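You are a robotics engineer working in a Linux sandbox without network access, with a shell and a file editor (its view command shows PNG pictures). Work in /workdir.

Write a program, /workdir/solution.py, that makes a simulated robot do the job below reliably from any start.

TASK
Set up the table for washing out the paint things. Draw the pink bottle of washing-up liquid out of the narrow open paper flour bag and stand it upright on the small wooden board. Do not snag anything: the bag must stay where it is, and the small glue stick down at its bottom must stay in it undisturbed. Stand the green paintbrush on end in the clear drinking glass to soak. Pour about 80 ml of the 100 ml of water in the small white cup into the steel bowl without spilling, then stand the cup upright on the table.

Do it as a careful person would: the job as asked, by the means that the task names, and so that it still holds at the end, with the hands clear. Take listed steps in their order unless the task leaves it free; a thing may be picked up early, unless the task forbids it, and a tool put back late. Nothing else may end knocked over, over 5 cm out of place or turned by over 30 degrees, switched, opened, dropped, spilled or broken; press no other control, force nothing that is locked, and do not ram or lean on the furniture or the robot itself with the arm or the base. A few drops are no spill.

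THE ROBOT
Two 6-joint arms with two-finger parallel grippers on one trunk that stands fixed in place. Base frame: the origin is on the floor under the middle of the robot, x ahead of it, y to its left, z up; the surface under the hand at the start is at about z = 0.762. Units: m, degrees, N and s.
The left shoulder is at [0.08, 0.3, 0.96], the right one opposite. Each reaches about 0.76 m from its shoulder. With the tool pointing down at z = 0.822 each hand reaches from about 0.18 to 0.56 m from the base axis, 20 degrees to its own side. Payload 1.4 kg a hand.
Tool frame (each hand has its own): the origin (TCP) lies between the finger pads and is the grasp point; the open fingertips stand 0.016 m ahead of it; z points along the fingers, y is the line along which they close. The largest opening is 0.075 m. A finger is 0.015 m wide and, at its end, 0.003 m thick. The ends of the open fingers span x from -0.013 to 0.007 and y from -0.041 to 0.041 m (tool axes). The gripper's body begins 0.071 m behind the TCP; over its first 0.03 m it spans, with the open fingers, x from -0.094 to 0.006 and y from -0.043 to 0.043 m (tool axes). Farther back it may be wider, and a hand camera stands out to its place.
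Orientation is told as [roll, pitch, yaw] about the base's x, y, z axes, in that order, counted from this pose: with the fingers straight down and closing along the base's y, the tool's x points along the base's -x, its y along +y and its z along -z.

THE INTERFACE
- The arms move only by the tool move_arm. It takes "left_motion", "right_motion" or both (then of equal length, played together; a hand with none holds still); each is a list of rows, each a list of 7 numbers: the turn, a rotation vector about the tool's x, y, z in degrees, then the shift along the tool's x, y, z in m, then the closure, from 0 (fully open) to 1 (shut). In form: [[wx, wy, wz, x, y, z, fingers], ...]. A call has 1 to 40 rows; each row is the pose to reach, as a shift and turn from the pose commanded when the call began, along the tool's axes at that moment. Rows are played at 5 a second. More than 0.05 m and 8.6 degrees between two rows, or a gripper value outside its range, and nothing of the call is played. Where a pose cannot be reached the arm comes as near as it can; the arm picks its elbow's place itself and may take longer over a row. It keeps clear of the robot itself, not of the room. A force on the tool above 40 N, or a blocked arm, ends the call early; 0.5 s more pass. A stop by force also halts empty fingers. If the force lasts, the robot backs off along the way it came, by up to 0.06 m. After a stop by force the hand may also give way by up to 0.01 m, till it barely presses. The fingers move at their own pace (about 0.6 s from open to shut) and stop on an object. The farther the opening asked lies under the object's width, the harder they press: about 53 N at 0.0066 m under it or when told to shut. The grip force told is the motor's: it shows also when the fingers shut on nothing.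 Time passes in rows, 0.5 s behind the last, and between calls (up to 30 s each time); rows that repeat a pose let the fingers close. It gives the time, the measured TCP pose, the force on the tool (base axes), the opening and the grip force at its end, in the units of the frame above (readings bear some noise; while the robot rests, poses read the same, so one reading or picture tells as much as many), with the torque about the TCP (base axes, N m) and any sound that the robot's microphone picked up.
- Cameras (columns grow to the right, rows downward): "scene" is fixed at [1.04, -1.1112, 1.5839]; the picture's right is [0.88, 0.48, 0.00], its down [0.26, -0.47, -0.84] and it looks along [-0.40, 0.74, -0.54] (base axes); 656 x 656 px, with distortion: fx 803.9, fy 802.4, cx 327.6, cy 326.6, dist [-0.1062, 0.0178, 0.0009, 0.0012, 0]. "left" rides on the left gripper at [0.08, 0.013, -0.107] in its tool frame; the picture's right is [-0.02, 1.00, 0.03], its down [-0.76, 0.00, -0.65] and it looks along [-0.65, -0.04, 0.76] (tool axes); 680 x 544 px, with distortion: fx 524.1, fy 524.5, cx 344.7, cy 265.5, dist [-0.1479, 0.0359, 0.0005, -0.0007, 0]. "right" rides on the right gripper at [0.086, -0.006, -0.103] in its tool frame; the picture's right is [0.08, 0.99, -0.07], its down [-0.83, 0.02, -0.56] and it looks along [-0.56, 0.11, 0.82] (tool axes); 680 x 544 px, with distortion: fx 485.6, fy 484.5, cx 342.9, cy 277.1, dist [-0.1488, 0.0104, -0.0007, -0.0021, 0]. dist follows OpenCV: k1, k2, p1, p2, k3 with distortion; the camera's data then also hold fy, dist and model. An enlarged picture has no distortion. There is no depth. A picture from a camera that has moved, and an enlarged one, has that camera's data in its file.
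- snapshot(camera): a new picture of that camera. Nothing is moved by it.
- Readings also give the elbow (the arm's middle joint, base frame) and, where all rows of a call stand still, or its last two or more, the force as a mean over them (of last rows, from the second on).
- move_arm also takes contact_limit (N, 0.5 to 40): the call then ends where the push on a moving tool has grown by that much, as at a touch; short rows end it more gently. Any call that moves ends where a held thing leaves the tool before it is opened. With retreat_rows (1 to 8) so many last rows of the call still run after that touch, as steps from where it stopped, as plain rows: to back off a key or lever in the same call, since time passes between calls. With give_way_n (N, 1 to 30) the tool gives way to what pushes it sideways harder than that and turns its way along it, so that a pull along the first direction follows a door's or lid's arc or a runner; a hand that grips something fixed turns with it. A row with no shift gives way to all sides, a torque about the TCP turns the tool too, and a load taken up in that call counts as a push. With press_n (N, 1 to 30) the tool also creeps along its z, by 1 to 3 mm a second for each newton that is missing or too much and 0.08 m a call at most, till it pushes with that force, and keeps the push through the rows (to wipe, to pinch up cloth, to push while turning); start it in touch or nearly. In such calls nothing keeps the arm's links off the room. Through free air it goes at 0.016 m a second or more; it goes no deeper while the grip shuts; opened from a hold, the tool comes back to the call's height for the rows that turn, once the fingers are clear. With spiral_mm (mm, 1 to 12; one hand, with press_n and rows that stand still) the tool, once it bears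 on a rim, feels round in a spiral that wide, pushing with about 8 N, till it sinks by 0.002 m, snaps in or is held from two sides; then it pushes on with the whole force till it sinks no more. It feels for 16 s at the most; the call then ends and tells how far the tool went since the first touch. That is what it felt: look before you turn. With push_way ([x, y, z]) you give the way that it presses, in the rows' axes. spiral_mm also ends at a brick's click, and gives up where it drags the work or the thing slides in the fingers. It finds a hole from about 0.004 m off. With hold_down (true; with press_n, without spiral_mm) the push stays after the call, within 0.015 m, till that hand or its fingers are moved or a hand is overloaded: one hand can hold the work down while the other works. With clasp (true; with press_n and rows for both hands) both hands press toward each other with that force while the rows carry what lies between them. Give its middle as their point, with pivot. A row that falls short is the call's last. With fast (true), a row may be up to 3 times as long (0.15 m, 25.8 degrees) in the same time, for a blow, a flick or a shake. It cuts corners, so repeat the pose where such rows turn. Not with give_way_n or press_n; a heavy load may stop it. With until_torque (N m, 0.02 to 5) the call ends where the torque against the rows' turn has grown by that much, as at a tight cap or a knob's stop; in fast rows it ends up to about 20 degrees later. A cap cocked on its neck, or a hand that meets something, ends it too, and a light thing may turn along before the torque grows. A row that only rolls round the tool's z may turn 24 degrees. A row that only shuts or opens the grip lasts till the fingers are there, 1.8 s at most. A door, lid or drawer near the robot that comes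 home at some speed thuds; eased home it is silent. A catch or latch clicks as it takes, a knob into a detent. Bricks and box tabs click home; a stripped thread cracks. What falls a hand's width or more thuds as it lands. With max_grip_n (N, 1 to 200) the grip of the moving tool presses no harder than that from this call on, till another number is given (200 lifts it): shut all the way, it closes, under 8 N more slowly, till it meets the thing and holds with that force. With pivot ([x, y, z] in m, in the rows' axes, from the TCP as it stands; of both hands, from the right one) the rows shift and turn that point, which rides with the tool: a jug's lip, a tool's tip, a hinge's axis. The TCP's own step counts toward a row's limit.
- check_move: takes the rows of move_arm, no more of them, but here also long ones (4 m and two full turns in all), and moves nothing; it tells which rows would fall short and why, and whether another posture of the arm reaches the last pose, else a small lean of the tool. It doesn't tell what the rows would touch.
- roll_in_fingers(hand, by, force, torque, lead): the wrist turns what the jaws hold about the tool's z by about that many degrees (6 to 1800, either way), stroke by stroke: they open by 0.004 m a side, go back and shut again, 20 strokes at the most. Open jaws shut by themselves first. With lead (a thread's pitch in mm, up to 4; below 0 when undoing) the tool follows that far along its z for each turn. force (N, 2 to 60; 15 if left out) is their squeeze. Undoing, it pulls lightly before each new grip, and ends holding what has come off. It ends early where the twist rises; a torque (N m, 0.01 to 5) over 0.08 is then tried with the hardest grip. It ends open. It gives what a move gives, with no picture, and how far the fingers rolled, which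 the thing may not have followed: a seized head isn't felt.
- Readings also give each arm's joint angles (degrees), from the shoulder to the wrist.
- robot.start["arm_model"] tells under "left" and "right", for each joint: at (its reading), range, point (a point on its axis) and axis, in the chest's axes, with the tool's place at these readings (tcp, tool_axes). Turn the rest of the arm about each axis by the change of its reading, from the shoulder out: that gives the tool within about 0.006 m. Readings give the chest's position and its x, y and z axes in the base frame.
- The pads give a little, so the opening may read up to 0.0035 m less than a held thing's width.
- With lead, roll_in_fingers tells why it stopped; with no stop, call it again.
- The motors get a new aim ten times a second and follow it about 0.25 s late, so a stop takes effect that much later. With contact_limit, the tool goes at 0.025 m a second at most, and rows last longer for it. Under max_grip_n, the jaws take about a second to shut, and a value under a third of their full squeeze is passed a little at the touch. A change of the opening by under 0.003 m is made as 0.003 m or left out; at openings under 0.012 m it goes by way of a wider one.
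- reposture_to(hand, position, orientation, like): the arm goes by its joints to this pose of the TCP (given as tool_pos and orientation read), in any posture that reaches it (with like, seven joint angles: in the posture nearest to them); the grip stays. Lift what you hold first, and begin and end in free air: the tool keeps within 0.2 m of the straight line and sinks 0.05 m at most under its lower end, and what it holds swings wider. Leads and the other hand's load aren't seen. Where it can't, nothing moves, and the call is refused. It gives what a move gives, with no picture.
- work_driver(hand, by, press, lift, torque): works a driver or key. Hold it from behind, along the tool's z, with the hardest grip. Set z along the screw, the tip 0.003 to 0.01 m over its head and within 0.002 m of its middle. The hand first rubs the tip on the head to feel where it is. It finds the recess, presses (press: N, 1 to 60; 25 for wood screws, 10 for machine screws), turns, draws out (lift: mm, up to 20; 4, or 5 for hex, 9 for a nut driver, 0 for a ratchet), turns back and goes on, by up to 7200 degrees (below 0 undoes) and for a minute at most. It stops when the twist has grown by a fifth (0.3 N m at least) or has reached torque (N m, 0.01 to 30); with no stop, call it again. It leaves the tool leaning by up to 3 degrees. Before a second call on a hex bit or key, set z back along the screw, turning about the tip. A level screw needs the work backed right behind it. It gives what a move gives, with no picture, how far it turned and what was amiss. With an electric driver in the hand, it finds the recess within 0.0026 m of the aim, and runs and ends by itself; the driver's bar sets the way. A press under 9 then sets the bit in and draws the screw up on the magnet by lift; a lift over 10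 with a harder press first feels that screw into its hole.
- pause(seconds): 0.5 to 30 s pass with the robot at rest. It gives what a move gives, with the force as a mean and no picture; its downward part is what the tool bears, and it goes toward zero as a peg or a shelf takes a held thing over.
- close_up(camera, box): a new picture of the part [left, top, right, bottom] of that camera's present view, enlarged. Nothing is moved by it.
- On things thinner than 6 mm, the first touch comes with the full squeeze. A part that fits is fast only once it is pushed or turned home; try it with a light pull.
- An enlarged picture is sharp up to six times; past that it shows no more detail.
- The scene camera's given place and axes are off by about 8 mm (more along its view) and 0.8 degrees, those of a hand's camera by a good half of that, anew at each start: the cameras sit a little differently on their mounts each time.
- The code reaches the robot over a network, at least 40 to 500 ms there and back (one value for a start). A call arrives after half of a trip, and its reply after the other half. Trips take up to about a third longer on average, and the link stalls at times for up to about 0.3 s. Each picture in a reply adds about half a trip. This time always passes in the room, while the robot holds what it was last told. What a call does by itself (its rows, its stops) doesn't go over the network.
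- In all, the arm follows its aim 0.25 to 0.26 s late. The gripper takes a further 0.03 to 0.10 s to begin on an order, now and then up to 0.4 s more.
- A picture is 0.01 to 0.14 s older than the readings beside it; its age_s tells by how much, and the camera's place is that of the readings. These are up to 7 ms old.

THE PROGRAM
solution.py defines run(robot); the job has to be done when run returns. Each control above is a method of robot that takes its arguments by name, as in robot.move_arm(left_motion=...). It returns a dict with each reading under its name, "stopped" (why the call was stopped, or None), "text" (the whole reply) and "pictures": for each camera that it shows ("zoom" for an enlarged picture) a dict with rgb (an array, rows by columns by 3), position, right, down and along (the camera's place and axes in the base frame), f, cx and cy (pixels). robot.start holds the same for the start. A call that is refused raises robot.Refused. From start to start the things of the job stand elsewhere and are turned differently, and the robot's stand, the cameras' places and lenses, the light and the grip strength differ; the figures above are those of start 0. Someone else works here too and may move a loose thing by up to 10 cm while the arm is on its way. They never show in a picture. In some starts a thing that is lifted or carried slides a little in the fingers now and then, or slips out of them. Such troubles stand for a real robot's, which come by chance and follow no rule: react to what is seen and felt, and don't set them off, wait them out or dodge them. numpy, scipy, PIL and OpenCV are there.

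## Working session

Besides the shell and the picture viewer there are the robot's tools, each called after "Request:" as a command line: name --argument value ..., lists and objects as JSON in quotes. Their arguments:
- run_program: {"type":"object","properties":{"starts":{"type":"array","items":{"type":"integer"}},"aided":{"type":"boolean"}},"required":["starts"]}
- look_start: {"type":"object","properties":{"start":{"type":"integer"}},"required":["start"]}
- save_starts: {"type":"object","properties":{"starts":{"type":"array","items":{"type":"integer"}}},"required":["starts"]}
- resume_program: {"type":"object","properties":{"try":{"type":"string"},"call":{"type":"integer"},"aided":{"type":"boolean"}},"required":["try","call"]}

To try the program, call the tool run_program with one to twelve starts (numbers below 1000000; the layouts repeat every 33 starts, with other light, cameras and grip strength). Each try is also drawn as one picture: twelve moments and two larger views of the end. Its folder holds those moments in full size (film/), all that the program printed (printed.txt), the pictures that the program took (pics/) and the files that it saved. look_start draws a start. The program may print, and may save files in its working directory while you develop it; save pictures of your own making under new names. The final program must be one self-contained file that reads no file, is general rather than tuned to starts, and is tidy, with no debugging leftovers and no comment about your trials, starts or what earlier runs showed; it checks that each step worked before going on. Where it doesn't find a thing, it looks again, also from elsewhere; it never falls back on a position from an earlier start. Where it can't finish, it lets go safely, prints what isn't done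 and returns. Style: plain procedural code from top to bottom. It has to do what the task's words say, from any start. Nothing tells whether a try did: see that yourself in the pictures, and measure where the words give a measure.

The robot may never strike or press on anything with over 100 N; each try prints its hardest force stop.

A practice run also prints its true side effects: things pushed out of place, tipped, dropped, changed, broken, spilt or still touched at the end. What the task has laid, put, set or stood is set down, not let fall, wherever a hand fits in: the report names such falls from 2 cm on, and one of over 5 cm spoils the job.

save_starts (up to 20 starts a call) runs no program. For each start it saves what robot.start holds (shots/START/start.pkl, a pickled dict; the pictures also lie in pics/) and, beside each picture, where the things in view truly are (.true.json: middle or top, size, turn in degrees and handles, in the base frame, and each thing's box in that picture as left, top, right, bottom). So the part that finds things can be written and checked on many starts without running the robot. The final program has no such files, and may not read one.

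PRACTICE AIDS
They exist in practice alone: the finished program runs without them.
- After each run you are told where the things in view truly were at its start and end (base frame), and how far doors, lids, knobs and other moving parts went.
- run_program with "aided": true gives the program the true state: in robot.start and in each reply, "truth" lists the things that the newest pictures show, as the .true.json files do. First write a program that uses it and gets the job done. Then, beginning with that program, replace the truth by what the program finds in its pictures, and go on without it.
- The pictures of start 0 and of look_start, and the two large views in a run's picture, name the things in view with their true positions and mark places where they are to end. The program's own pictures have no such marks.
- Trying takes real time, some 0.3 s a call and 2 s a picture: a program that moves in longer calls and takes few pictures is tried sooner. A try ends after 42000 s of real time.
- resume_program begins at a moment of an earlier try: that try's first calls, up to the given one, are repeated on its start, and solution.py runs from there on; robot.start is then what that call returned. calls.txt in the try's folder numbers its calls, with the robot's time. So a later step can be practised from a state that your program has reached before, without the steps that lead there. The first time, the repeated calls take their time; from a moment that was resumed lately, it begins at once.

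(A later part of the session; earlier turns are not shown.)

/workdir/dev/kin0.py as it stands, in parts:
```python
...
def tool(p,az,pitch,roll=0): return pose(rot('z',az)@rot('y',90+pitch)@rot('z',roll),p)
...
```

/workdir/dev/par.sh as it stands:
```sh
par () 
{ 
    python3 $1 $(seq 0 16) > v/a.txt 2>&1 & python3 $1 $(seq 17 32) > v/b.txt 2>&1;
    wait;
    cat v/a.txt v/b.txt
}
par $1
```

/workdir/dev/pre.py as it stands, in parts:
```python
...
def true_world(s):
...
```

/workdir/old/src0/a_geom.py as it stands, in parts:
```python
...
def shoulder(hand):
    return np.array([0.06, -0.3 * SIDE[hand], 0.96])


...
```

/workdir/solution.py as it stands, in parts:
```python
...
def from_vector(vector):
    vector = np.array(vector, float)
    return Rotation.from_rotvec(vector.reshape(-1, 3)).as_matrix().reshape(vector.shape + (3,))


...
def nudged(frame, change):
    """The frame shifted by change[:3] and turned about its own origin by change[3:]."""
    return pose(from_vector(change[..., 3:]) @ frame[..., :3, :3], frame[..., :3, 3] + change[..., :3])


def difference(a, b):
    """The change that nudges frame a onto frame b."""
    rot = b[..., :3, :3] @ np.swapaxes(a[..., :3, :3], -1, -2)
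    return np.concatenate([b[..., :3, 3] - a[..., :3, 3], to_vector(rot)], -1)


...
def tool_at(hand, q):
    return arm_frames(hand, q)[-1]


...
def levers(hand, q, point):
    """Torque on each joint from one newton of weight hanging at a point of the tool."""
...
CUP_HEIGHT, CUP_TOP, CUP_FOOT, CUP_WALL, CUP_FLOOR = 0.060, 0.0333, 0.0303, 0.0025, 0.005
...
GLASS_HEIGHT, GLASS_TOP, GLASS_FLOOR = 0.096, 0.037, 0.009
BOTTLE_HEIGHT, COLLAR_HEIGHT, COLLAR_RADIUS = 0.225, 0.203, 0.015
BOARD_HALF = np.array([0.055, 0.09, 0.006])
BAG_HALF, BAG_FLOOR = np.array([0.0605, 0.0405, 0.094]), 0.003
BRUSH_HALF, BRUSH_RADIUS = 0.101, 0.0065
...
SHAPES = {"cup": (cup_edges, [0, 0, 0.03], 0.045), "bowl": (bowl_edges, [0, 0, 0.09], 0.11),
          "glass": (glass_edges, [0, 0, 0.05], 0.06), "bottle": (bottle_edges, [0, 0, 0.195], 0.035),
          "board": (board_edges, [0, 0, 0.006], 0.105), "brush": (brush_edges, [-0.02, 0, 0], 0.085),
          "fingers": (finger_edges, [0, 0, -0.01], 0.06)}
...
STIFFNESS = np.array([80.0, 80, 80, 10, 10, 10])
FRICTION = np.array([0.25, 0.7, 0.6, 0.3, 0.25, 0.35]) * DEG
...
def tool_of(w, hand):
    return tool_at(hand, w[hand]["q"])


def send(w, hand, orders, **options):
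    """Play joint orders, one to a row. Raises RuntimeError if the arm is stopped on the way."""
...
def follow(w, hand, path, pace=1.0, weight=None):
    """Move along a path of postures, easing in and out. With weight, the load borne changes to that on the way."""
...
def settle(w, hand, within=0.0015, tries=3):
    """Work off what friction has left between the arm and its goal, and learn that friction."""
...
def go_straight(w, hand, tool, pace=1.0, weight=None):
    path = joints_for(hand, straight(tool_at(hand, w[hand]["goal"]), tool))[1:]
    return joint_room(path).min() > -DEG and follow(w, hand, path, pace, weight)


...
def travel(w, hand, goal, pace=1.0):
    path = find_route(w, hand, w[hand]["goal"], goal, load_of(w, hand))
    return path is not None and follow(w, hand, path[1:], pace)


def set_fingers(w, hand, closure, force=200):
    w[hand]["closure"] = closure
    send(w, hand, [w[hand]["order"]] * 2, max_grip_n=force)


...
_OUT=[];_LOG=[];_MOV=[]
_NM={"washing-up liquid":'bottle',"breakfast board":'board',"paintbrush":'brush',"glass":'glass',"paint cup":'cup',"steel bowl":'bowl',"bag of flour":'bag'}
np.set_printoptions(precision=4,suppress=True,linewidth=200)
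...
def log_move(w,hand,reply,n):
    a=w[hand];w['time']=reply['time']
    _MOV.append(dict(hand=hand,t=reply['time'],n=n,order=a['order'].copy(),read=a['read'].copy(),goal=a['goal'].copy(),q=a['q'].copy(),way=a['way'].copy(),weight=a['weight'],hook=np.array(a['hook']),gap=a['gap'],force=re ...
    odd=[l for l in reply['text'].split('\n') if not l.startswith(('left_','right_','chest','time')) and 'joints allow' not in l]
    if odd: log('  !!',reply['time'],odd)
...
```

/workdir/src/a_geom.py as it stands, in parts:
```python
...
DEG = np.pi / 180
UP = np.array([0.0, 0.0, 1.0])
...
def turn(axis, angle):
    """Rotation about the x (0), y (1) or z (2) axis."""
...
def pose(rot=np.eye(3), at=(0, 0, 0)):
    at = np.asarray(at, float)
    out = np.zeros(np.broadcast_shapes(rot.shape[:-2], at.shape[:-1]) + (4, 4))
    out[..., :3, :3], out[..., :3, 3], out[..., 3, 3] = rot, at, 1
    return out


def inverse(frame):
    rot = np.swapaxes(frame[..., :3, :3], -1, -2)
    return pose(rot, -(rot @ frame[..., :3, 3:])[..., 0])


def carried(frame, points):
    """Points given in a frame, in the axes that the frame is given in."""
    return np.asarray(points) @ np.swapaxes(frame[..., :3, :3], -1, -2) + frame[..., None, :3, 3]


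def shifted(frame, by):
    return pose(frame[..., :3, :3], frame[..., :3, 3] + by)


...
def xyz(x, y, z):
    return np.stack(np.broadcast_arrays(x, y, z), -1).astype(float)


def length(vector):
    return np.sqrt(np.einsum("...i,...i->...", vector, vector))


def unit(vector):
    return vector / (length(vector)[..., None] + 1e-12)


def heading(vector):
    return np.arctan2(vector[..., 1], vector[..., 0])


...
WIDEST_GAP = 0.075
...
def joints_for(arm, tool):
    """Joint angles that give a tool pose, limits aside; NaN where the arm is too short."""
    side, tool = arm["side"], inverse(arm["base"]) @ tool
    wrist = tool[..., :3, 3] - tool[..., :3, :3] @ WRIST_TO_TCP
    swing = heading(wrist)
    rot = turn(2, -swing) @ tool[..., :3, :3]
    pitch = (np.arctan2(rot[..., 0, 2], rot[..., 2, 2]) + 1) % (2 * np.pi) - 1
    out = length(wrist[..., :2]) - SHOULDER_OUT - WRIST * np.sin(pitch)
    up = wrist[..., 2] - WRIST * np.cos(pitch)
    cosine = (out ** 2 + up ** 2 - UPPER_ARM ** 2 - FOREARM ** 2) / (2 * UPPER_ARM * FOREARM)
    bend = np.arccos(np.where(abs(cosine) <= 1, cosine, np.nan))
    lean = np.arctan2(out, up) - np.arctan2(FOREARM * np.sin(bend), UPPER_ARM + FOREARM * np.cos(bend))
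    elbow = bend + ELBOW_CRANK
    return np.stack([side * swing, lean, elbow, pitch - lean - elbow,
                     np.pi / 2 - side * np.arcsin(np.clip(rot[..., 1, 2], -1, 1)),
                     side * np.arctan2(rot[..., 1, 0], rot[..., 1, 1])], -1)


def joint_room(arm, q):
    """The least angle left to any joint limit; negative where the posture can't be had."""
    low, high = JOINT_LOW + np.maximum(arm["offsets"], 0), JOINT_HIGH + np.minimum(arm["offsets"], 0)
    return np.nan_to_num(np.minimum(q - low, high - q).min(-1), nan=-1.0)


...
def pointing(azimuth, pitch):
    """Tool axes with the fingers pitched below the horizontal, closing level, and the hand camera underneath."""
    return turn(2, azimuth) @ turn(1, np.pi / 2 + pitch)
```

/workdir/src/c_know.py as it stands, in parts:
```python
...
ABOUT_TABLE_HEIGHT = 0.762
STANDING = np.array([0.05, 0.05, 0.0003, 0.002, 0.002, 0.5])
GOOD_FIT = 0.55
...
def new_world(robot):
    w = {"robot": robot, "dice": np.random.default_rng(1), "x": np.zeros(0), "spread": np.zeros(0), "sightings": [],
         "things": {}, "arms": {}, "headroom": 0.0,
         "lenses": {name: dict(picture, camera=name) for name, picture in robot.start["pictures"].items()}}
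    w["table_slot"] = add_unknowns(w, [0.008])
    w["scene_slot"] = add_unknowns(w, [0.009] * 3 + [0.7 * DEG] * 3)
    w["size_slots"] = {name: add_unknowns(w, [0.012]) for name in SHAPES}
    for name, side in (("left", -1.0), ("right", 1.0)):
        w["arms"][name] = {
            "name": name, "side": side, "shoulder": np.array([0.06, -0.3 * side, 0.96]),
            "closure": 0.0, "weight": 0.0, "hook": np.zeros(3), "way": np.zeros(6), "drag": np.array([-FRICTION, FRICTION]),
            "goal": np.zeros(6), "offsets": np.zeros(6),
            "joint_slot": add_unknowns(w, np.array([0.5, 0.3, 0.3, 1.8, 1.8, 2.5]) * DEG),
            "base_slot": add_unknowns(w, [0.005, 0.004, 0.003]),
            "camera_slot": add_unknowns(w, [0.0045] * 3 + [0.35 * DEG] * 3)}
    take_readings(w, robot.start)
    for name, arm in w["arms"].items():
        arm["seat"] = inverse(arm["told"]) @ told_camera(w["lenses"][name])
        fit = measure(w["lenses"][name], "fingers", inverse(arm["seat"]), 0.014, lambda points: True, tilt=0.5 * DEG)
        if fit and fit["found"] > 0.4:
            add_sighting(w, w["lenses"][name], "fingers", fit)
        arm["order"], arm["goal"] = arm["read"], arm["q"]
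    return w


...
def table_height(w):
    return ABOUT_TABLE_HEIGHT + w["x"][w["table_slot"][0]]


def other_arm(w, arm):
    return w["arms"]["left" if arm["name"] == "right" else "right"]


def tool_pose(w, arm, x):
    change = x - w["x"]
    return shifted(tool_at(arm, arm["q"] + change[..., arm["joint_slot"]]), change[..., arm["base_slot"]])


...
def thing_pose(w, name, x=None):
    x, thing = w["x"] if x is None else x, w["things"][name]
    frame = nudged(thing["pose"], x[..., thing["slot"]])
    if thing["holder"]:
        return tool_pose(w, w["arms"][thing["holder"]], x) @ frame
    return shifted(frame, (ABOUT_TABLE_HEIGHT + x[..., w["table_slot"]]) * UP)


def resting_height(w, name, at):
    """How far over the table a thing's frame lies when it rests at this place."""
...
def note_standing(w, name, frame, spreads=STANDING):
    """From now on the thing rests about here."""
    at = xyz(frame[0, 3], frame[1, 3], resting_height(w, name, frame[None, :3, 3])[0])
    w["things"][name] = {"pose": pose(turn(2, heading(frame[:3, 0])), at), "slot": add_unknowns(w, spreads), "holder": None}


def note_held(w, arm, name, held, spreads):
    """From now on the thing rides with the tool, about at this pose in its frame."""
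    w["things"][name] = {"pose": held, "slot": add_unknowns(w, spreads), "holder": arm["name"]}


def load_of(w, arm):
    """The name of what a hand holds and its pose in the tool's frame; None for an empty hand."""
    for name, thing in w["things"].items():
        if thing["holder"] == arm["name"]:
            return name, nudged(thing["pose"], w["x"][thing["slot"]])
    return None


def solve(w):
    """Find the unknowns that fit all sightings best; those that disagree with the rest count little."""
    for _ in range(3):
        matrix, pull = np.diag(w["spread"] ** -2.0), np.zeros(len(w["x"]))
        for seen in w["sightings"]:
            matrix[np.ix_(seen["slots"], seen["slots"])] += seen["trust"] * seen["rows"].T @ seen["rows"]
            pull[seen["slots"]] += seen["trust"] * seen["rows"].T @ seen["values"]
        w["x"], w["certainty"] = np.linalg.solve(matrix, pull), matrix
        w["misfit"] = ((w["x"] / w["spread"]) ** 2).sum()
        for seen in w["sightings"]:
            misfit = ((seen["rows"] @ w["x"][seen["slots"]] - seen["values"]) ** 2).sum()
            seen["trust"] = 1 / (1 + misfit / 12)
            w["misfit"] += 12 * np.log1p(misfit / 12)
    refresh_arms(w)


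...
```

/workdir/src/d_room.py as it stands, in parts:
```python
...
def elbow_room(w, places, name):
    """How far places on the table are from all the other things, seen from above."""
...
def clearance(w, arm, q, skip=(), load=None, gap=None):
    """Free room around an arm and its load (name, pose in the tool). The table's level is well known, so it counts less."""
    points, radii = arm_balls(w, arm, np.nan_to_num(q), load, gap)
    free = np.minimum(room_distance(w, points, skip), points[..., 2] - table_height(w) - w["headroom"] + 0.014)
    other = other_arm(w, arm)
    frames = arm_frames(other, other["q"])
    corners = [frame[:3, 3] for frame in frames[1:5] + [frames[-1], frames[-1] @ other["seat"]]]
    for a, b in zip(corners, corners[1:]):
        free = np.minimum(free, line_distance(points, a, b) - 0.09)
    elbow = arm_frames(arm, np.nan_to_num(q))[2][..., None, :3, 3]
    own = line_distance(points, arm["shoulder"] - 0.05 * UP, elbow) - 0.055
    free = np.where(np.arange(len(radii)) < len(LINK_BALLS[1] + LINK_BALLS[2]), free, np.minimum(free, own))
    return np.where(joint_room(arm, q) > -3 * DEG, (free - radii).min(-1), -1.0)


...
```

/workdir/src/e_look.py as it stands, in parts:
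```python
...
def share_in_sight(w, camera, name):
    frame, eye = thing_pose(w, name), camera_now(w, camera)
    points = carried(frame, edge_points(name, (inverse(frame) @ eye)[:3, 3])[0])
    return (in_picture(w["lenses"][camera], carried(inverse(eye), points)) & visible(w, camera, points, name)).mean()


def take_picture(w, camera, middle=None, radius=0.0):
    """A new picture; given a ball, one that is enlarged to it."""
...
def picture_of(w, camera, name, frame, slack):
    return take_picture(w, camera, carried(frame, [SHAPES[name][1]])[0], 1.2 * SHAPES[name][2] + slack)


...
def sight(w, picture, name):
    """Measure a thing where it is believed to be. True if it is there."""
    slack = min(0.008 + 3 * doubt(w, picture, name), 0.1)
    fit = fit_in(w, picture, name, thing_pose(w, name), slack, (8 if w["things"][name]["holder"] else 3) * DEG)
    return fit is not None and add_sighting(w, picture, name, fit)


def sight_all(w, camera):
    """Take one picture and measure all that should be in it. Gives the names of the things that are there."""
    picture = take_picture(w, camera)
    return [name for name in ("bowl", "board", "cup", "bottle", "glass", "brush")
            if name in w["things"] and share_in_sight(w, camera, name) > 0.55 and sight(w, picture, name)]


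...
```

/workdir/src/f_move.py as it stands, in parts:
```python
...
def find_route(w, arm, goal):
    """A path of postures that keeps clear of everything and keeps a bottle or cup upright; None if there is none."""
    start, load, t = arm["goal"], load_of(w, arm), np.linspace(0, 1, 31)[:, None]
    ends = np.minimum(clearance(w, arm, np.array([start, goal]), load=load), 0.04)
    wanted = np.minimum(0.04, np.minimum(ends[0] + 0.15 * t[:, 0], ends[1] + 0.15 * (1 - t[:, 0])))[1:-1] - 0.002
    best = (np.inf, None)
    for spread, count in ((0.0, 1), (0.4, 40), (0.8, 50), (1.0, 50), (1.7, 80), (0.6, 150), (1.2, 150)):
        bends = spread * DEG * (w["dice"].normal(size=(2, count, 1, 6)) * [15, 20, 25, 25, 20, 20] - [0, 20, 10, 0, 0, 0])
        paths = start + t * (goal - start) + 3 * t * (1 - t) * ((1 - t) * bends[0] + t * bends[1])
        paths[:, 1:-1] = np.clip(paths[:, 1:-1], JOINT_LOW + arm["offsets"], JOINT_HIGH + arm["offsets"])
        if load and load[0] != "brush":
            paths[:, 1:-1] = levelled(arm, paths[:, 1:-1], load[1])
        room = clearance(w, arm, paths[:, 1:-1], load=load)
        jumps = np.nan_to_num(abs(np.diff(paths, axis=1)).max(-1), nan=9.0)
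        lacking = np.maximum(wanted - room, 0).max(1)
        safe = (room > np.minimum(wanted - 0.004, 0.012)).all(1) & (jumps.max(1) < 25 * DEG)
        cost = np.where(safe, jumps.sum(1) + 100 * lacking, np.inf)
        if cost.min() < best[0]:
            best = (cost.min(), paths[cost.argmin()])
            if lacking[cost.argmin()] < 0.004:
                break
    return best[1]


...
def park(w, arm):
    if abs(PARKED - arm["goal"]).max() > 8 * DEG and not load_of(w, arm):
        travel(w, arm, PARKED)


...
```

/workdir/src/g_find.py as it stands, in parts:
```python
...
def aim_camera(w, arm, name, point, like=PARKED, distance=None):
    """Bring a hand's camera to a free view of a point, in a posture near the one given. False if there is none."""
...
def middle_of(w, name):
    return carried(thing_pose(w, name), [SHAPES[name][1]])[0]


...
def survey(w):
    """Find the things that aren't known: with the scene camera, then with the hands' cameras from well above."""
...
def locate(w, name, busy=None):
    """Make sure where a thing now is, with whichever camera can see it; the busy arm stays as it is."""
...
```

```bash
cd /workdir && python3 - <<'E'
s=open('src/a_geom.py').read()
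s=s.replace('limits aside; NaN where the arm is too short."""','limits aside. Where the arm is too short, the elbow is past its limit."""')
s=s.replace("bend = np.arccos(np.where(abs(cosine) <= 1, cosine, np.nan))","bend = np.arccos(np.clip(cosine, -1, 1)) - np.maximum(cosine - 1, 0)")
s=s.replace("return np.nan_to_num(np.minimum(q - low, high - q).min(-1), nan=-1.0)","return np.minimum(q - low, high - q).min(-1)")
open('src/a_geom.py','w').write(s)
s=open('src/d_room.py').read().replace("np.nan_to_num(q)","q");open('src/d_room.py','w').write(s)
s=open('src/f_move.py').read().replace("np.nan_to_num(abs(np.diff(paths, axis=1)).max(-1), nan=9.0)","abs(np.diff(paths, axis=1)).max(-1)");open('src/f_move.py','w').write(s)
E
cat > src/h_plan.py <<'E'


# ---------------------------------------------------------------- choosing how to do things

# A way to do something follows from a row of numbers between 0 and 1, its knobs; the best row is bred from random ones.
# A way is made of legs: the tool poses that an arm passes, what it carries there and what it is meant to come close to.
GRIP_WIDTH = {"bottle": 2 * COLLAR_RADIUS, "brush": 2 * BRUSH_RADIUS, "cup": 0.065}
FULL_TILT = 76 * DEG
UNFIT = 50.0


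def between(knobs, low, high):
    return low + (high - low) * next(knobs)


def leg(arm, tools, near=(), load=None, gap=WIDEST_GAP):
    return {"arm": arm, "tools": np.stack(tools, 1), "near": near, "load": load, "gap": GRIP_WIDTH[load[0]] if load else gap}


def backed_off(tools, by):
    return shifted(tools, -by * tools[..., :3, 2] + 0.2 * by * UP)


def facing(arm, knobs, frames, held):
    """The poses of a held thing, turned about the vertical so that the hand points more or less away from its shoulder."""
    wanted = heading(frames[..., :3, 3] - arm["shoulder"]) + between(knobs, -130, 130) * DEG
    return pose(turn(2, wanted - heading((frames @ inverse(held))[..., :3, 2])) @ frames[..., :3, :3], frames[..., :3, 3])


def taking_legs(arm, knobs, name, frames):
    """Ways to take a resting thing: their legs, their costs, and the thing's poses in the tool."""
    at = frames[..., :3, 3]
    aside = between(knobs, -100, 100) * DEG
    azimuth = heading(at - arm["shoulder"]) + aside
    if name == "bottle":
        pitch, rise = between(knobs, 3, 40) * DEG, 2 * BAG_HALF[2] + 0.02
        swivel = np.maximum(between(knobs, -15, 30), 0) * DEG
        grip = pose(pointing(azimuth, pitch), at + COLLAR_HEIGHT * UP)
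        lifted = shifted(grip, rise * UP) @ pose(turn(1, -swivel))
        cost = 2 * abs(aside) + abs(pitch - 15 * DEG) + 6 * swivel
    elif name == "cup":
        pitch, height, rise = between(knobs, 22, 70) * DEG, between(knobs, 0.04, 0.056), 0.04
        grip = pose(pointing(azimuth, pitch), at + height[:, None] * UP)
        lifted = shifted(grip, rise * UP)
        cost = 0.3 * abs(aside) + abs(pitch - 35 * DEG) + 30 * abs(height - 0.044)
    else:
        tilt, along, rise = between(knobs, -35, 35) * DEG, between(knobs, -0.07, -0.035), 0.05
        axes = turn(2, np.pi * (aside > 0)) @ turn(1, tilt) @ turn(0, np.pi)
        tips = carried(pose(axes), [[0.006, 0, 0.016], [-0.01, 0, 0.016]])[..., 2].min(1)
        grip = frames @ pose(axes, xyz(along, 0, -BRUSH_RADIUS - tips))
        lifted = shifted(grip, rise * UP)
        cost = abs(tilt) + 15 * abs(along + 0.045)
    held = inverse(lifted) @ shifted(frames, rise * UP)
    return [leg(arm, [backed_off(grip, 0.075), grip], [name]), leg(arm, [lifted], [name], (name, held))], cost, held


def setting_legs(arm, name, held, frames, near=()):
    """The legs to set a held thing down at these poses."""
    down = frames @ inverse(held)
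    return [leg(arm, [shifted(down, 0.04 * UP), down], [name, *near], (name, held)), leg(arm, [down, backed_off(down, 0.07)], [name])]


def board_legs(w, arm, knobs, held):
    off = xyz(between(knobs, -0.01, 0.01), between(knobs, -0.035, 0.035), 2 * BOARD_HALF[2])
    frames = facing(arm, knobs, thing_pose(w, "board") @ pose(at=off), held)
    return setting_legs(arm, "bottle", held, frames, ["board"]), 20 * length(off[:, :2] * [2, 1])


def glass_legs(w, arm, knobs, held):
    """The brush goes straight down into the glass, bristles first, and is then leaned toward the rim, away from the hand."""
    tip = thing_pose(w, "glass")[:3, 3] + GLASS_FLOOR * UP
    upright = facing(arm, knobs, pose(turn(1, np.pi / 2), tip), held)[:, :3, :3]
    from_tip = pose(at=[-BRUSH_HALF, 0, 0]) @ inverse(held)
    down = pose(upright, tip + 0.004 * UP) @ from_tip
    lean, aside = between(knobs, 3, 14) * DEG, between(knobs, -np.pi, np.pi)
    toward = heading(down[:, :3, 2]) + aside
    leaning = pose(turn(2, toward) @ turn(1, lean) @ turn(2, -toward) @ upright, tip) @ from_tip
    legs = [leg(arm, [shifted(down, 0.11 * UP)], ["brush"], ("brush", held)),
            leg(arm, [down, leaning], ["brush"], gap=GRIP_WIDTH["brush"]),
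            leg(arm, [leaning, backed_off(leaning, 0.09)], ["brush"])]
    return legs, 4 * (14 * DEG - lean) + 0.2 * abs(aside)


def pouring_legs(w, arm, knobs, held):
    """The cup turns about a lip that lies ahead of the fingers, so that no water runs over them, and sinks as it tilts."""
    bowl = thing_pose(w, "bowl")[:3, 3]
    aside = between(knobs, -52, 52) * DEG
    off = xyz(between(knobs, -0.065, 0.065), between(knobs, -0.05, 0.05), 0) @ turn(2, -heading(bowl - arm["shoulder"]))
    low = between(knobs, 0.06, 0.14)
    high = low + between(knobs, 0.0, 0.08)
    lip = held @ pose(turn(2, heading(inverse(held)[..., :3, 2]) + aside)) @ pose(at=[CUP_TOP, 0, CUP_HEIGHT])
    level = facing(arm, knobs, pose(at=bowl + off), lip)
    tools = [shifted(level, (high + share * (low - high))[:, None] * UP) @ pose(turn(1, share * FULL_TILT)) @ inverse(lip)
             for share in np.linspace(0, 1, 5)]
    cost = (length(off) / 0.04) ** 2 + 8 * (high + low) + 2 * np.maximum(abs(aside) - 35 * DEG, 0)
    return [leg(arm, tools, ["cup"], ("cup", held))], cost


def using_legs(w, arm, knobs, name, held):
    return {"bottle": board_legs, "brush": glass_legs, "cup": pouring_legs}[name](w, arm, knobs, held)


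def free_places(w, knobs, name, near):
    """Resting poses between a point and the other things, where there is sure to be table, and what each costs."""
    corners = np.array([thing_pose(w, other)[:3, 3] for other in w["things"] if other != name])
    shares = np.stack([next(knobs) ** 6 + 1e-9 for _ in corners], 1)
    places = near + next(knobs)[:, None] * (shares @ corners / shares.sum(1, keepdims=True) - near)
    places[:, 2] = table_height(w) + resting_height(w, name, places)
    cost = 3 * length((places - near)[:, :2]) + 30 * np.maximum(0.065 - elbow_room(w, places, name), 0)
    return pose(turn(2, between(knobs, -np.pi, np.pi)), places), cost


def rated(w, legs, cost):
    """Add to each way's cost for cramped postures, long moves and little room. It is over UNFIT where a way won't do."""
    postures = [joints_for(part["arm"], part["tools"]) for part in legs]
    rooms = np.concatenate([joint_room(part["arm"], q) for part, q in zip(legs, postures)], 1)
    whole = np.concatenate(postures, 1)
    moves = abs(np.diff(whole, axis=1)).max(2).sum(1) + abs(whole[:, 0] - legs[0]["arm"]["goal"]).max(1)
    cost = cost + 0.2 * moves + 0.3 * abs(whole[..., 4] - np.pi / 2).max(1) ** 2 + 3 * np.maximum(12 * DEG - rooms, 0).sum(1)
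    total = cost + UNFIT * np.where(rooms.min(1) > 0.5 * DEG, 2, 3)
    some = np.argsort(total)[:len(total) // 8]
    some = some[total[some] < 3 * UNFIT]
    if len(some):
        free = []
        for part, q in zip(legs, postures):
            load = part["load"] and (part["load"][0], np.broadcast_to(part["load"][1], (len(q), 4, 4))[some, None])
            free.append(clearance(w, part["arm"], q[some], part["near"], load, part["gap"]).min(1))
        total[some] = cost[some] + 100 * np.maximum(0.02 - np.array(free), 0).sum(0) + UNFIT * (np.min(free, 0) < 0.005)
    return total


def best_way(w, make):
    """Breed the cheapest way. make(knobs) gives the legs and costs of as many ways as there are rows of knobs."""
    dice = w["dice"]
    rows, parents, costs = dice.random((5000, 28)), np.zeros((0, 28)), np.zeros(0)
    for generation in range(20):
        parents, costs = np.vstack([parents, rows]), np.r_[costs, rated(w, *make(iter(rows.T)))]
        best = np.argsort(costs)[:max(150 // (generation + 1), 12)]
        parents, costs = parents[best], costs[best]
        if generation >= 8 and costs[-1] - costs[0] < 0.1:
            break
        changes = dice.normal(size=(800, 28)) * (dice.random((800, 28)) < 0.4) * 0.3 * 0.04 ** dice.random((800, 1))
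        rows = np.clip(dice.choice(parents, 800) + changes, 0, 1)
    legs = make(iter(parents[:1].T))[0]
    return {"arm": legs[0]["arm"], "cost": costs[0], "tools": [part["tools"][0] for part in legs]}


def plan_taking(w, name):
    """The best way to take a thing and use it; or, where there is none, to move it first to where there is one."""
    def direct(arm, knobs, frames):
        legs, cost, held = taking_legs(arm, knobs, name, frames)
        more, more_cost = using_legs(w, arm, knobs, name, held)
        return legs + more, cost + more_cost

    def relayed(first, second, knobs):
        legs, cost, held = taking_legs(first, knobs, name, here)
        there, place_cost = free_places(w, knobs, name, here[:3, 3])
        more, more_cost = direct(second, knobs, there)
        there = there if name == "brush" else facing(first, knobs, there, held)
        return legs + setting_legs(first, name, held, there) + more, cost + place_cost + 2 * more_cost

    here = thing_pose(w, name)
    arms = [arm for arm in w["arms"].values() if length((here[:3, 3] - arm["shoulder"])[:2]) < 0.8]
    plans = [dict(best_way(w, lambda knobs: direct(arm, knobs, here)), relay=False) for arm in arms]
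    if all(plan["cost"] > UNFIT for plan in plans):
        plans = [dict(best_way(w, lambda knobs: relayed(first, second, knobs)), relay=True)
                 for first in arms for second in w["arms"].values()]
    if all(plan["cost"] > UNFIT for plan in plans):
        raise RuntimeError(f"no way was found to take and use the {name}")
    return min(plans, key=lambda plan: plan["cost"])


def plan_using(w, arm):
    """The best way to use what a hand holds, as it now sits in the fingers."""
    plan = best_way(w, lambda knobs: using_legs(w, arm, knobs, *load_of(w, arm)))
    if plan["cost"] > UNFIT:
        raise RuntimeError(f"the {load_of(w, arm)[0]} can't be brought to its place in this grip")
    return plan["tools"]


def plan_setting(w, arm, near):
    """The best way to set what a hand holds on the table near a point."""
    def make(knobs):
        frames, cost = free_places(w, knobs, name, near)
        return setting_legs(arm, name, held, frames if name == "brush" else facing(arm, knobs, frames, held)), 5 * cost

    name, held = load_of(w, arm)
    plan = best_way(w, make)
    if plan["cost"] > UNFIT:
        raise RuntimeError(f"there is no place to set the {name} down")
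    return plan["tools"]
E
cat > dev/t8.py <<'E'
exec(open('/workdir/dev/pre.py').read())
for s in map(int,sys.argv[1:]):
    w=true_world(s);o=f'{s:2d}';t=time.time()
    for n in ('bottle','brush','cup'):
      try:
        p=plan_taking(w,n);o+=f" | {p['arm']['name'][0]} {p['cost']:.1f}"+' relay'*p['relay']
        if n=='cup':
            held=inverse(p['tools'][0][1])@thing_pose(w,n);b=thing_pose(w,'bowl')[:3,3]
            o+=f" p{np.arcsin(-p['tools'][0][1][2,2])/DEG:.0f}"
            if not p['relay']:
                c=p['tools'][2]@held;d=-c[-1][2,:3]*[1,1,0];lip=carried(c,[unit(d)*CUP_TOP+UP*.06])[:,0]-b
                o+=f" psi{((heading(d)-heading(inverse(held)[:3,2]))/DEG+180)%360-180:.0f} off{length(lip[0,:2])*1000:.0f} h{lip[0,2]*1000:.0f}-{lip[-1,2]*1000:.0f}"
      except RuntimeError: o+=f' | {n} NONE'
      if n=='bottle': note_standing(w,n,thing_pose(w,'board'))
      if n=='brush': del w['things'][n]
    print(o,f'{time.time()-t:.0f}s')
E
bash dev/par.sh dev/t8.py
```

```text
 0 | l 2.0 | r 4.8 relay | cup NONE 5s
 1 | r 2.0 | r 1.7 | r 2.6 p31 psi-36 off4 h104-79 1s
 2 | l 2.0 | r 2.0 | r 2.9 p34 psi-36 off9 h100-93 2s
 3 | r 2.0 | r 1.6 | r 3.0 p37 psi33 off4 h100-88 1s
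 4 | l 2.0 | r 2.1 | r 2.5 p35 psi25 off10 h94-84 2s
 5 | l 2.0 | brush NONE | cup NONE 1s
 6 | l 2.0 | r 2.3 | r 2.6 p32 psi35 off5 h103-80 2s
 7 | l 2.0 | r 1.6 | r 3.8 p25 psi45 off14 h98-76 1s
 8 | r 2.0 | r 1.6 | r 2.9 p37 psi-35 off15 h91-90 2s
 9 | l 2.0 | r 2.2 | l 13.2 relay p30 3s
10 | r 2.1 | l 4.4 relay | r 2.9 p36 psi-38 off10 h93-93 4s
11 | l 2.1 | l 1.7 | r 4.0 p31 psi-45 off5 h119-88 1s
12 | r 2.0 | r 6.2 relay | r 2.5 p37 psi13 off7 h96-77 3s
13 | l 2.1 | l 5.7 relay | r 4.8 p25 psi-52 off3 h105-81 4s
14 | l 2.1 | l 2.0 | r 3.0 p34 psi20 off5 h104-73 2s
15 | r 2.0 | r 1.6 | r 3.5 p35 psi37 off7 h136-68 2s
16 | l 2.0 | brush NONE | r 2.9 p31 psi36 off11 h96-82 1s
17 | l 2.0 | r 3.2 | cup NONE 1s
18 | bottle NONE | l 2.5 | r 2.7 p34 psi7 off14 h90-71 2s
19 | r 2.0 | r 2.2 | r 2.9 p37 psi35 off8 h99-90 2s
20 | l 2.0 | r 1.7 | r 3.8 p26 psi48 off4 h100-80 1s
21 | l 2.0 | r 2.2 | r 3.5 p32 psi48 off17 h98-87 1s
22 | l 2.0 | r 1.6 | r 3.4 p33 psi-49 off2 h104-85 2s
23 | r 2.0 | r 2.2 | r 2.9 p31 psi38 off17 h95-85 1s
24 | r 2.0 | r 1.6 | r 2.8 p33 psi35 off3 h107-80 2s
25 | l 2.0 | r 2.3 | r 3.2 p36 psi34 off8 h127-86 2s
26 | l 2.2 | l 1.9 | r 3.3 p32 psi-38 off2 h126-80 2s
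27 | l 2.2 | l 5.7 relay | r 3.7 p28 psi28 off6 h102-74 5s
28 | r 2.2 | r 1.5 | r 4.1 p30 psi48 off16 h86-81 2s
29 | l 2.1 | r 5.4 relay | cup NONE 2s
30 | l 2.1 | l 1.6 | r 2.9 p36 psi36 off10 h97-95 2s
31 | l 2.0 | brush NONE | r 4.8 p24 psi52 off13 h111-84 3s
32 | l 2.0 | r 1.6 | r 3.7 p33 psi49 off3 h121-82 2s
```

```bash
cd /workdir && python3 - <<'E'
s=open('src/c_know.py').read()
s=s.replace('''    frame = nudged(thing["pose"], x[..., thing["slot"]])
    if thing["holder"]:
        return tool_pose(w, w["arms"][thing["holder"]], x) @ frame
    return shifted(frame, (ABOUT_TABLE_HEIGHT + x[..., w["table_slot"]]) * UP)''','''    if thing["holder"]:
        return tool_pose(w, w["arms"][thing["holder"]], x) @ nudged(np.eye(4), x[..., thing["slot"]]) @ thing["pose"]
    return shifted(nudged(thing["pose"], x[..., thing["slot"]]), (ABOUT_TABLE_HEIGHT + x[..., w["table_slot"]]) * UP)''')
s=s.replace('return name, nudged(thing["pose"], w["x"][thing["slot"]])','return name, nudged(np.eye(4), w["x"][thing["slot"]]) @ thing["pose"]')
open('src/c_know.py','w').write(s)
s=open('src/h_plan.py').read()
a=s.index("        tilt, along, rise =");b=s.index("    held = inverse(lifted)")
s=s[:a]+'''        tilt, roll = between(knobs, -35, 35) * DEG, between(knobs, -25, 25) * DEG
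        along, rise = between(knobs, -0.075, -0.03), 0.05
        axes = turn(0, roll) @ turn(2, np.pi * (aside > 0)) @ turn(1, tilt) @ turn(0, np.pi)
        tips = carried(pose(axes), [[x, y, 0.016] for x in (0.006, -0.01) for y in (-0.008, 0.008)])[..., 2].min(1)
        grip = frames @ pose(axes, xyz(along, 0, -BRUSH_RADIUS - tips))
        lifted = shifted(grip, rise * UP)
        cost = abs(tilt) + 4 * abs(roll) + 15 * abs(along + 0.045)
'''+s[b:]
s=s.replace("return [leg(arm, [backed_off(grip, 0.075), grip], [name]), leg(arm, [lifted], [name], (name, held))], cost, held",
'''legs = [leg(arm, [backed_off(grip, 0.075), grip], [name], gap=OPENING[name]), leg(arm, [lifted], [name], (name, held))]
    return legs, cost, held''')
s=s.replace('''FULL_TILT =''','''OPENING = {"bottle": WIDEST_GAP, "brush": 0.04, "cup": WIDEST_GAP}
FULL_TILT =''')
s=s.replace("(name, held)), leg(arm, [down, backed_off(down, 0.07)], [name])]","(name, held)),\n            leg(arm, [down, backed_off(down, 0.07)], [name], gap=OPENING[name])]")
open('src/h_plan.py','w').write(s)
E
cat > src/i_steps.py <<'E'


# ---------------------------------------------------------------- taking and setting down

GOES_TO = {"bottle": "board", "brush": "glass", "cup": "bowl"}
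WEIGHT = {"bottle": 4.1, "brush": 0.15, "cup": 2.2}
BALANCE_HEIGHT = {"bottle": 0.09, "brush": 0.0, "cup": 0.027}
GRIP_FORCE = {"bottle": 50, "brush": 30, "cup": 25}


def moved_with(w, tools, name, before):
    """Tool poses that were planned for a thing at an earlier pose, made to fit its present one."""
    now = thing_pose(w, name)
    return now @ inverse(before) @ tools if name == "brush" else shifted(tools, (now - before)[:3, 3])


def has_moved(w, name, before):
    change = difference(before, thing_pose(w, name))
    return length(change[:3]) > 0.015 or (name in ("brush", "board") and abs(change[5]) > 8 * DEG)


def look_closely(w, arm, name, like):
    if aim_camera(w, arm, name, middle_of(w, name), like, 0.22 + SHAPES[name][2]) and name in sight_all(w, arm["name"]):
        return
    locate(w, name, arm)


def reach_for(w, name):
    """Bring an open hand around a thing, looking again at each stage. Gives the plan for it."""
    for _ in range(5):
        locate(w, GOES_TO[name])
        locate(w, name)
        for arm in w["arms"].values():
            park(w, arm)
        plan, before = plan_taking(w, name), thing_pose(w, name)
        arm, (ready, grip) = plan["arm"], plan["tools"][0]
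        log("plan", name, arm["name"], plan["cost"], plan["relay"], joints_for(arm, grip) / DEG)  #DBG
        for seen in (GOES_TO[name], name)[plan["relay"]:]:
            look_closely(w, arm, seen, (PARKED + joints_for(arm, ready)) / 2)
        if has_moved(w, name, before):
            continue
        travel(w, arm, joints_for(arm, moved_with(w, ready, name, before)))
        for short in (0.035, 0.0, None):
            locate(w, name, arm)
            if has_moved(w, name, before):
                go_straight(w, arm, ready)
                break
            if short is None:
                return dict(plan, tools=[moved_with(w, tools, name, before) for tools in plan["tools"]])
            if short == 0 and name == "brush":
                set_fingers(w, arm, OPENING[name])
            go_straight(w, arm, backed_off(moved_with(w, grip, name, before), short + 0.012 * (name == "brush")), 0.4)
            settle(w, arm, 0.001)
    raise RuntimeError(f"the {name} doesn't stay in its place")


def between_the_pads(name, held):
    """A thing's pose in the tool after the pads have centred it and lined it up."""
    axis = held[:3, 0 if name == "brush" else 2]
    held = pose(from_vector(np.cross(axis, unit(axis * [1, 0, 1])))) @ held
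    return shifted(held, [0, -held[1, 3], 0])


def bear_load(w, arm):
    """Judge the load's weight by how far the arm hangs under its goal, and make up for it."""
    yields = levers(arm, arm["q"], arm["hook"]) / STIFFNESS / FRICTION
    extra = yields @ ((arm["q"] - arm["goal"]) / FRICTION) / (yields @ yields + 1)
    log("  extra weight", extra)  #DBG
    follow(w, arm, arm["goal"], weight=arm["weight"] + np.clip(extra, -1, 1))
    settle(w, arm, 0.002)


def grasp(w, name):
    """Take a thing and lift it clear. Gives the plan that was followed."""
    plan = reach_for(w, name)
    arm, grip, lifted = plan["arm"], plan["tools"][0][1], plan["tools"][1][0]
    go_straight(w, arm, shifted(grip, -0.003 * (name == "brush") * UP), 0.2)
    log_state(w, arm, name, "at grip")  #DBG
    set_fingers(w, arm, 0.0, GRIP_FORCE[name])
    log_state(w, arm, name, "shut")  #DBG
    if abs(arm["gap"] - GRIP_WIDTH[name]) > 0.007:
        raise RuntimeError(f"the fingers missed the {name}")
    held = between_the_pads(name, inverse(tool_of(arm)) @ thing_pose(w, name))
    note_held(w, arm, name, held, [0.003, 0.0007, 0.003, DEG, 3 * DEG, DEG])
    arm["hook"] = carried(held, [BALANCE_HEIGHT[name] * UP])[0]
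    go_straight(w, arm, shifted(grip, 0.003 * UP), weight=WEIGHT[name])
    go_straight(w, arm, shifted(grip, 0.015 * UP), 0.2)
    if name != "brush":
        bear_load(w, arm)
    if name == "bottle":
        draw_out(w, arm, grip, lifted)
    else:
        go_straight(w, arm, lifted, 0.3)
    log_state(w, arm, name, "lifted")  #DBG
    return plan


def draw_out(w, arm, grip, lifted):
    """Draw the bottle up in short stages, easing toward the bag's middle once it is past the glue stick."""
    upright = thing_pose(w, "bottle")[:3, :3]
    inward = (thing_pose(w, "bag") - grip)[:3, 3] * [1, 1, 0]
    for share in np.linspace(0.2, 1, 5):
        stage = nudged(grip, share * difference(grip, lifted))
        go_straight(w, arm, shifted(stage, 0.006 * unit(inward) * np.clip(2 * share - 0.6, 0, 1)), 0.25)
        log_state(w, arm, "bottle", "draw")  #DBG
        settle(w, arm, 0.003, 1)
    hanging = pose(tool_of(arm)[:3, :3].T @ turn(2, heading(upright[:, 0]))) @ pose(at=-COLLAR_HEIGHT * UP)
    note_held(w, arm, "bottle", between_the_pads("bottle", hanging), [0.003, 0.0007, 0.003, DEG, DEG, DEG])


def check_grip(w, arm):
    """Measure anew how the thing sits in the fingers, for it may have slid."""
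    name, held = load_of(w, arm)
    note_held(w, arm, name, held, [0.006, 0.0007, 0.006, 0.5 * DEG, (1 if name == "bottle" else 8) * DEG, 0.5 * DEG])
    for camera in (arm["name"], "scene", other_arm(w, arm)["name"]):
        if share_in_sight(w, camera, name) > 0.45:
            sight(w, picture_of(w, camera, name, thing_pose(w, name), 0.03), name)
    arm["hook"] = carried(load_of(w, arm)[1], [BALANCE_HEIGHT[name] * UP])[0]
    log("  grip change", w["x"][w["things"][name]["slot"]] / np.repeat([1e-3, DEG], 3))  #DBG
    log_state(w, arm, name, "checked")  #DBG


def let_go(w, arm, away):
    """Open the fingers from a thing that has been set down, and draw the hand back."""
    name = load_of(w, arm)[0]
    note_standing(w, name, thing_pose(w, name), STANDING * [0.15, 0.15, 1, 1, 1, 0.3])
    set_fingers(w, arm, OPENING[name])
    settle(w, arm, 0.003, 1)
    go_straight(w, arm, away, 0.4)
    if OPENING[name] < WIDEST_GAP:
        set_fingers(w, arm, WIDEST_GAP)


def set_down(w, arm, tools):
    """Lower what the hand holds, hand its weight over to what is under it and let go."""
    (above, down), (_, away) = tools
    travel(w, arm, joints_for(arm, above), 0.5)
    go_straight(w, arm, shifted(down, 0.012 * UP), 0.3)
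    settle(w, arm, 0.002)
    go_straight(w, arm, shifted(down, -0.002 * UP), 0.1)
    follow(w, arm, arm["goal"], weight=0.0)
    log_state(w, arm, load_of(w, arm)[0], "down")  #DBG
    let_go(w, arm, away)


def take(w, name):
    """Get a thing into a hand that can use it, by way of another place on the table if need be."""
    for _ in range(3):
        if name in w["things"] and w["things"][name]["holder"]:
            break
        plan = grasp(w, name)
        if plan["relay"]:
            set_down(w, plan["arm"], plan["tools"][2:4])
    if not w["things"][name]["holder"]:
        raise RuntimeError(f"the {name} could not be taken in a grip that will do")
    return w["arms"][w["things"][name]["holder"]]


def bring(w, name):
    """Take a thing and carry it over its goal, making sure of both there. Gives the arm and the tool poses that follow."""
    arm, goal = take(w, name), GOES_TO[name]
    check_grip(w, arm)
    for _ in range(4):
        park(w, other_arm(w, arm))
        tools, before, held = plan_using(w, arm), thing_pose(w, goal), load_of(w, arm)[1]
        travel(w, arm, joints_for(arm, tools[0][0]), 0.8 if name == "brush" else 0.5)
        settle(w, arm, 0.003)
        locate(w, goal, arm)
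        check_grip(w, arm)
        slide = held @ inverse(load_of(w, arm)[1])
        tools = [moved_with(w, part, goal, before) @ slide for part in tools]
        reached = joint_room(arm, joints_for(arm, np.concatenate(tools))).min() > -DEG
        if reached and not has_moved(w, goal, before) and length(difference(np.eye(4), slide) * [1, 1, 1, 0.1, 0.1, 0.1]) < 0.008:
            return arm, tools
    raise RuntimeError(f"the {name} could not be brought over the {goal}")


# ---------------------------------------------------------------- the job

def bottle_onto_board(w):
    set_down(w, *bring(w, "bottle"))


def brush_into_glass(w):
    arm, ((above,), (down, leaning), (_, away)) = bring(w, "brush")
    go_straight(w, arm, above, 0.4)
    settle(w, arm, 0.002)
    go_straight(w, arm, shifted(down, 0.01 * UP), 0.3)
    settle(w, arm, 0.002)
    go_straight(w, arm, np.array([down, leaning]), 0.2)
    log_state(w, arm, "brush", "leaning")  #DBG
    del w["things"]["brush"]
    arm["weight"] = 0.0
    set_fingers(w, arm, 0.022)
    set_fingers(w, arm, WIDEST_GAP)
    go_straight(w, arm, away, 0.3)


def pour_water(w):
    home = thing_pose(w, "cup")[:3, 3]
    arm, (tools,) = bring(w, "cup")
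    pour_test(w, arm, tools)  #DBG
    check_grip(w, arm)
    set_down(w, arm, plan_setting(w, arm, home))


def run(robot):
    w = new_world(robot)
    log_start(w)  #DBG
    try:
        for arm in w["arms"].values():
            go_straight(w, arm, shifted(tool_of(arm), 0.1 * UP))
            park(w, arm)
        survey(w)
        log_things(w)  #DBG
        for step in (bottle_onto_board, brush_into_glass, pour_water):
            log("==", step.__name__)  #DBG
            step(w)
            for arm in w["arms"].values():
                park(w, arm)
    except Exception:  #DBG
        import traceback; log(traceback.format_exc())  #DBG
    log_save(w)  #DBG
E
cat > dev/dbg.py <<'E'

import pickle as _pk, time as _time
_OUT=[];_LOG=[];_MOV=[];_FIT=[];_TR={}
_NM={"washing-up liquid":'bottle',"breakfast board":'board',"paintbrush":'brush',"glass":'glass',"paint cup":'cup',"steel bowl":'bowl',"bag of flour":'bag'}
np.set_printoptions(precision=1,suppress=True,linewidth=200)
_T=[0.]
def log(*a):
    _OUT.append('%3.0f '%_T[0]+' '.join(('%.2f'%x if isinstance(x,float) else ' '.join(str(x).split()) if isinstance(x,np.ndarray) else str(x)) for x in a));open('log.txt','w').write('\n'.join(_OUT)+'\n')
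def log_move(w,a,reply,n):
    _T[0]=reply['time'];hand=a['name']
    _MOV.append(dict(hand=hand,t=reply['time'],n=n,order=a['order'].copy(),read=a['read'].copy(),goal=a['goal'].copy(),q=a['q'].copy(),way=a['way'].copy(),weight=a['weight'],hook=np.array(a['hook']),gap=a['gap'],force=reply[hand+'_force'],told=a['told'],drag=a['drag'].copy()))
    odd=[l for l in reply['text'].split('\n') if not l.startswith(('left_','right_','chest','time')) and 'joints allow' not in l]
    if odd: log('  !!',odd)
def truths(r): return {_NM.get(t['name'],t['name']):t for t in r.get('truth') or [] if 'centre' in t}
def log_start(w): _TR.update(truths(w['robot'].start))
def log_pic(w,cam,r):
    p=dict(list(r['pictures'].values())[0],camera=cam);p['rgb']=cv2.imencode('.jpg',p['rgb'][...,::-1],[cv2.IMWRITE_JPEG_QUALITY,97,cv2.IMWRITE_JPEG_SAMPLING_FACTOR,cv2.IMWRITE_JPEG_SAMPLING_FACTOR_444])[1];_TR.update(truths(r))
    _LOG.append(dict(cam=cam,pic=p,truth=truths(r),t=_T[0],w=_pk.dumps({k:v for k,v in w.items() if k not in('robot','lenses','certainty')})))
def log_fit(w,p,n,f):
    if not f: log('    .',len(_LOG)-1,p['camera'],n,'none');return
    view,at,wt=f['dbg'];W=240;im=np.clip(view['rgb'],0,255).astype(np.uint8);s=W/im.shape[0];im=cv2.resize(im,(W,W),interpolation=cv2.INTER_AREA)
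    for a,k in zip(at,wt): cv2.circle(im,tuple(int(v) for v in np.round(((a+.5)*s-.5)*8)),5,(0,255,255) if k>.5 else (255,0,0),-1,cv2.LINE_AA,3)
    _FIT.append(dict(i=len(_LOG)-1,n=n,cam=p['camera'],found=f['found'],im=cv2.imencode('.jpg',im)[1]))
    if f['found']<=GOOD_FIT: log('    .',len(_LOG)-1,p['camera'],n,'poor',float(f['found']))
_add=add_sighting
def add_sighting(w,p,n,f):
    ok=_add(w,p,n,f)
    if n!='fingers': _FIT[-1].update(ok=ok,misfit=f['misfit'])
    log('    .',len(_LOG)-1,p['camera'],n,float(f['found']),'misfit %.0f'%f['misfit'],'' if ok else 'REFUSED');return ok
_MID=dict(bottle=.1125,board=.006,brush=0,glass=.048,cup=.03,bowl=.046,bag=.094)
def _err(w,n): return 1000*(carried(thing_pose(w,n),[[0,0,_MID[n]]])[0]-_TR[n]['centre']) if n in _TR else 1000*thing_pose(w,n)[:3,3]
def log_things(w): log('things',*[x for n in w['things'] for x in (n,np.round(_err(w,n)).astype(int))])
def log_state(w,a,n,tag):
    o=[]
    if _TR:
        take_picture(w,'scene',middle_of(w,n),.2)
        if n in _LOG[-1]['truth']: o=['#%d'%(len(_LOG)-1),'err',_err(w,n),'tilt',_TR[n]['tilt'],'%.0f'%(np.arccos(min(thing_pose(w,n)[2,2],1))/DEG)]+(['bag',_TR['bag']['centre'],_TR['bag']['tilt']] if n=='bottle' and 'bag' in _TR else [])
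    log('  ',tag,'off',difference(tool_at(a,a['goal']),tool_of(a))/np.repeat([1e-3,DEG],3),'gap %.1f'%(1000*a['gap']),*o)
def log_save(w):
    log('end; pictures',len(_LOG),'moves',len(_MOV),'cpu',_time.process_time())
    _pk.dump(dict(pics=_LOG,moves=_MOV,fits=_FIT,lenses=w['lenses']),open('log.pkl','wb'))
E
cat > dev/pourtest.py <<'E'
def weigh(w,arm):
    base=arm['order'].copy();out=[]
    for s in (1,-1,1,-1):
        d=s*DEG*np.array([0,0,0,1.5,1.2*np.sign(levers(arm,arm['q'],arm['hook'])[4]),0])
        send(w,arm,[base+d*k for k in(.5,1,1,.75,.5,.25,0,0)]);out.append(np.r_[(arm['read']-base)/DEG,arm['told'][2,3]*1000-900,_MOV[-1]['force'][2]])
    log('weigh',np.array(out),'lev',levers(arm,arm['q'],arm['hook'])*100);return base
def pour_test(w,arm,tools):
    other=other_arm(w,arm);go_straight(w,arm,tools[0],.3);settle(w,arm)
    log('observer',aim_camera(w,other,'cup',middle_of(w,'cup')))
    base=weigh(w,arm)
    for deg in (25,40,50,60,66,72):
        s=deg*DEG/FULL_TILT*4;k=min(int(s),3)
        go_straight(w,arm,nudged(tools[k],(s-k)*difference(tools[k],tools[k+1])),.15,weight=arm['weight']-.15*(deg>25));settle(w,arm,.003);w['robot'].pause(seconds=1.5)
        log_state(w,arm,'cup','tilt %d'%deg)
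        take_picture(w,other['name'],middle_of(w,'cup'),.14);take_picture(w,arm['name'])
    go_straight(w,arm,tools[3::-1],.4);send(w,arm,[base]);weigh(w,arm)
E
cat > build.sh <<'E'
cd /workdir; cat src/*.py dev/dbg.py $@ > solution.py; python3 -m py_compile solution.py && wc -l solution.py
E
bash build.sh dev/pourtest.py
```

```text
1600 solution.py
```

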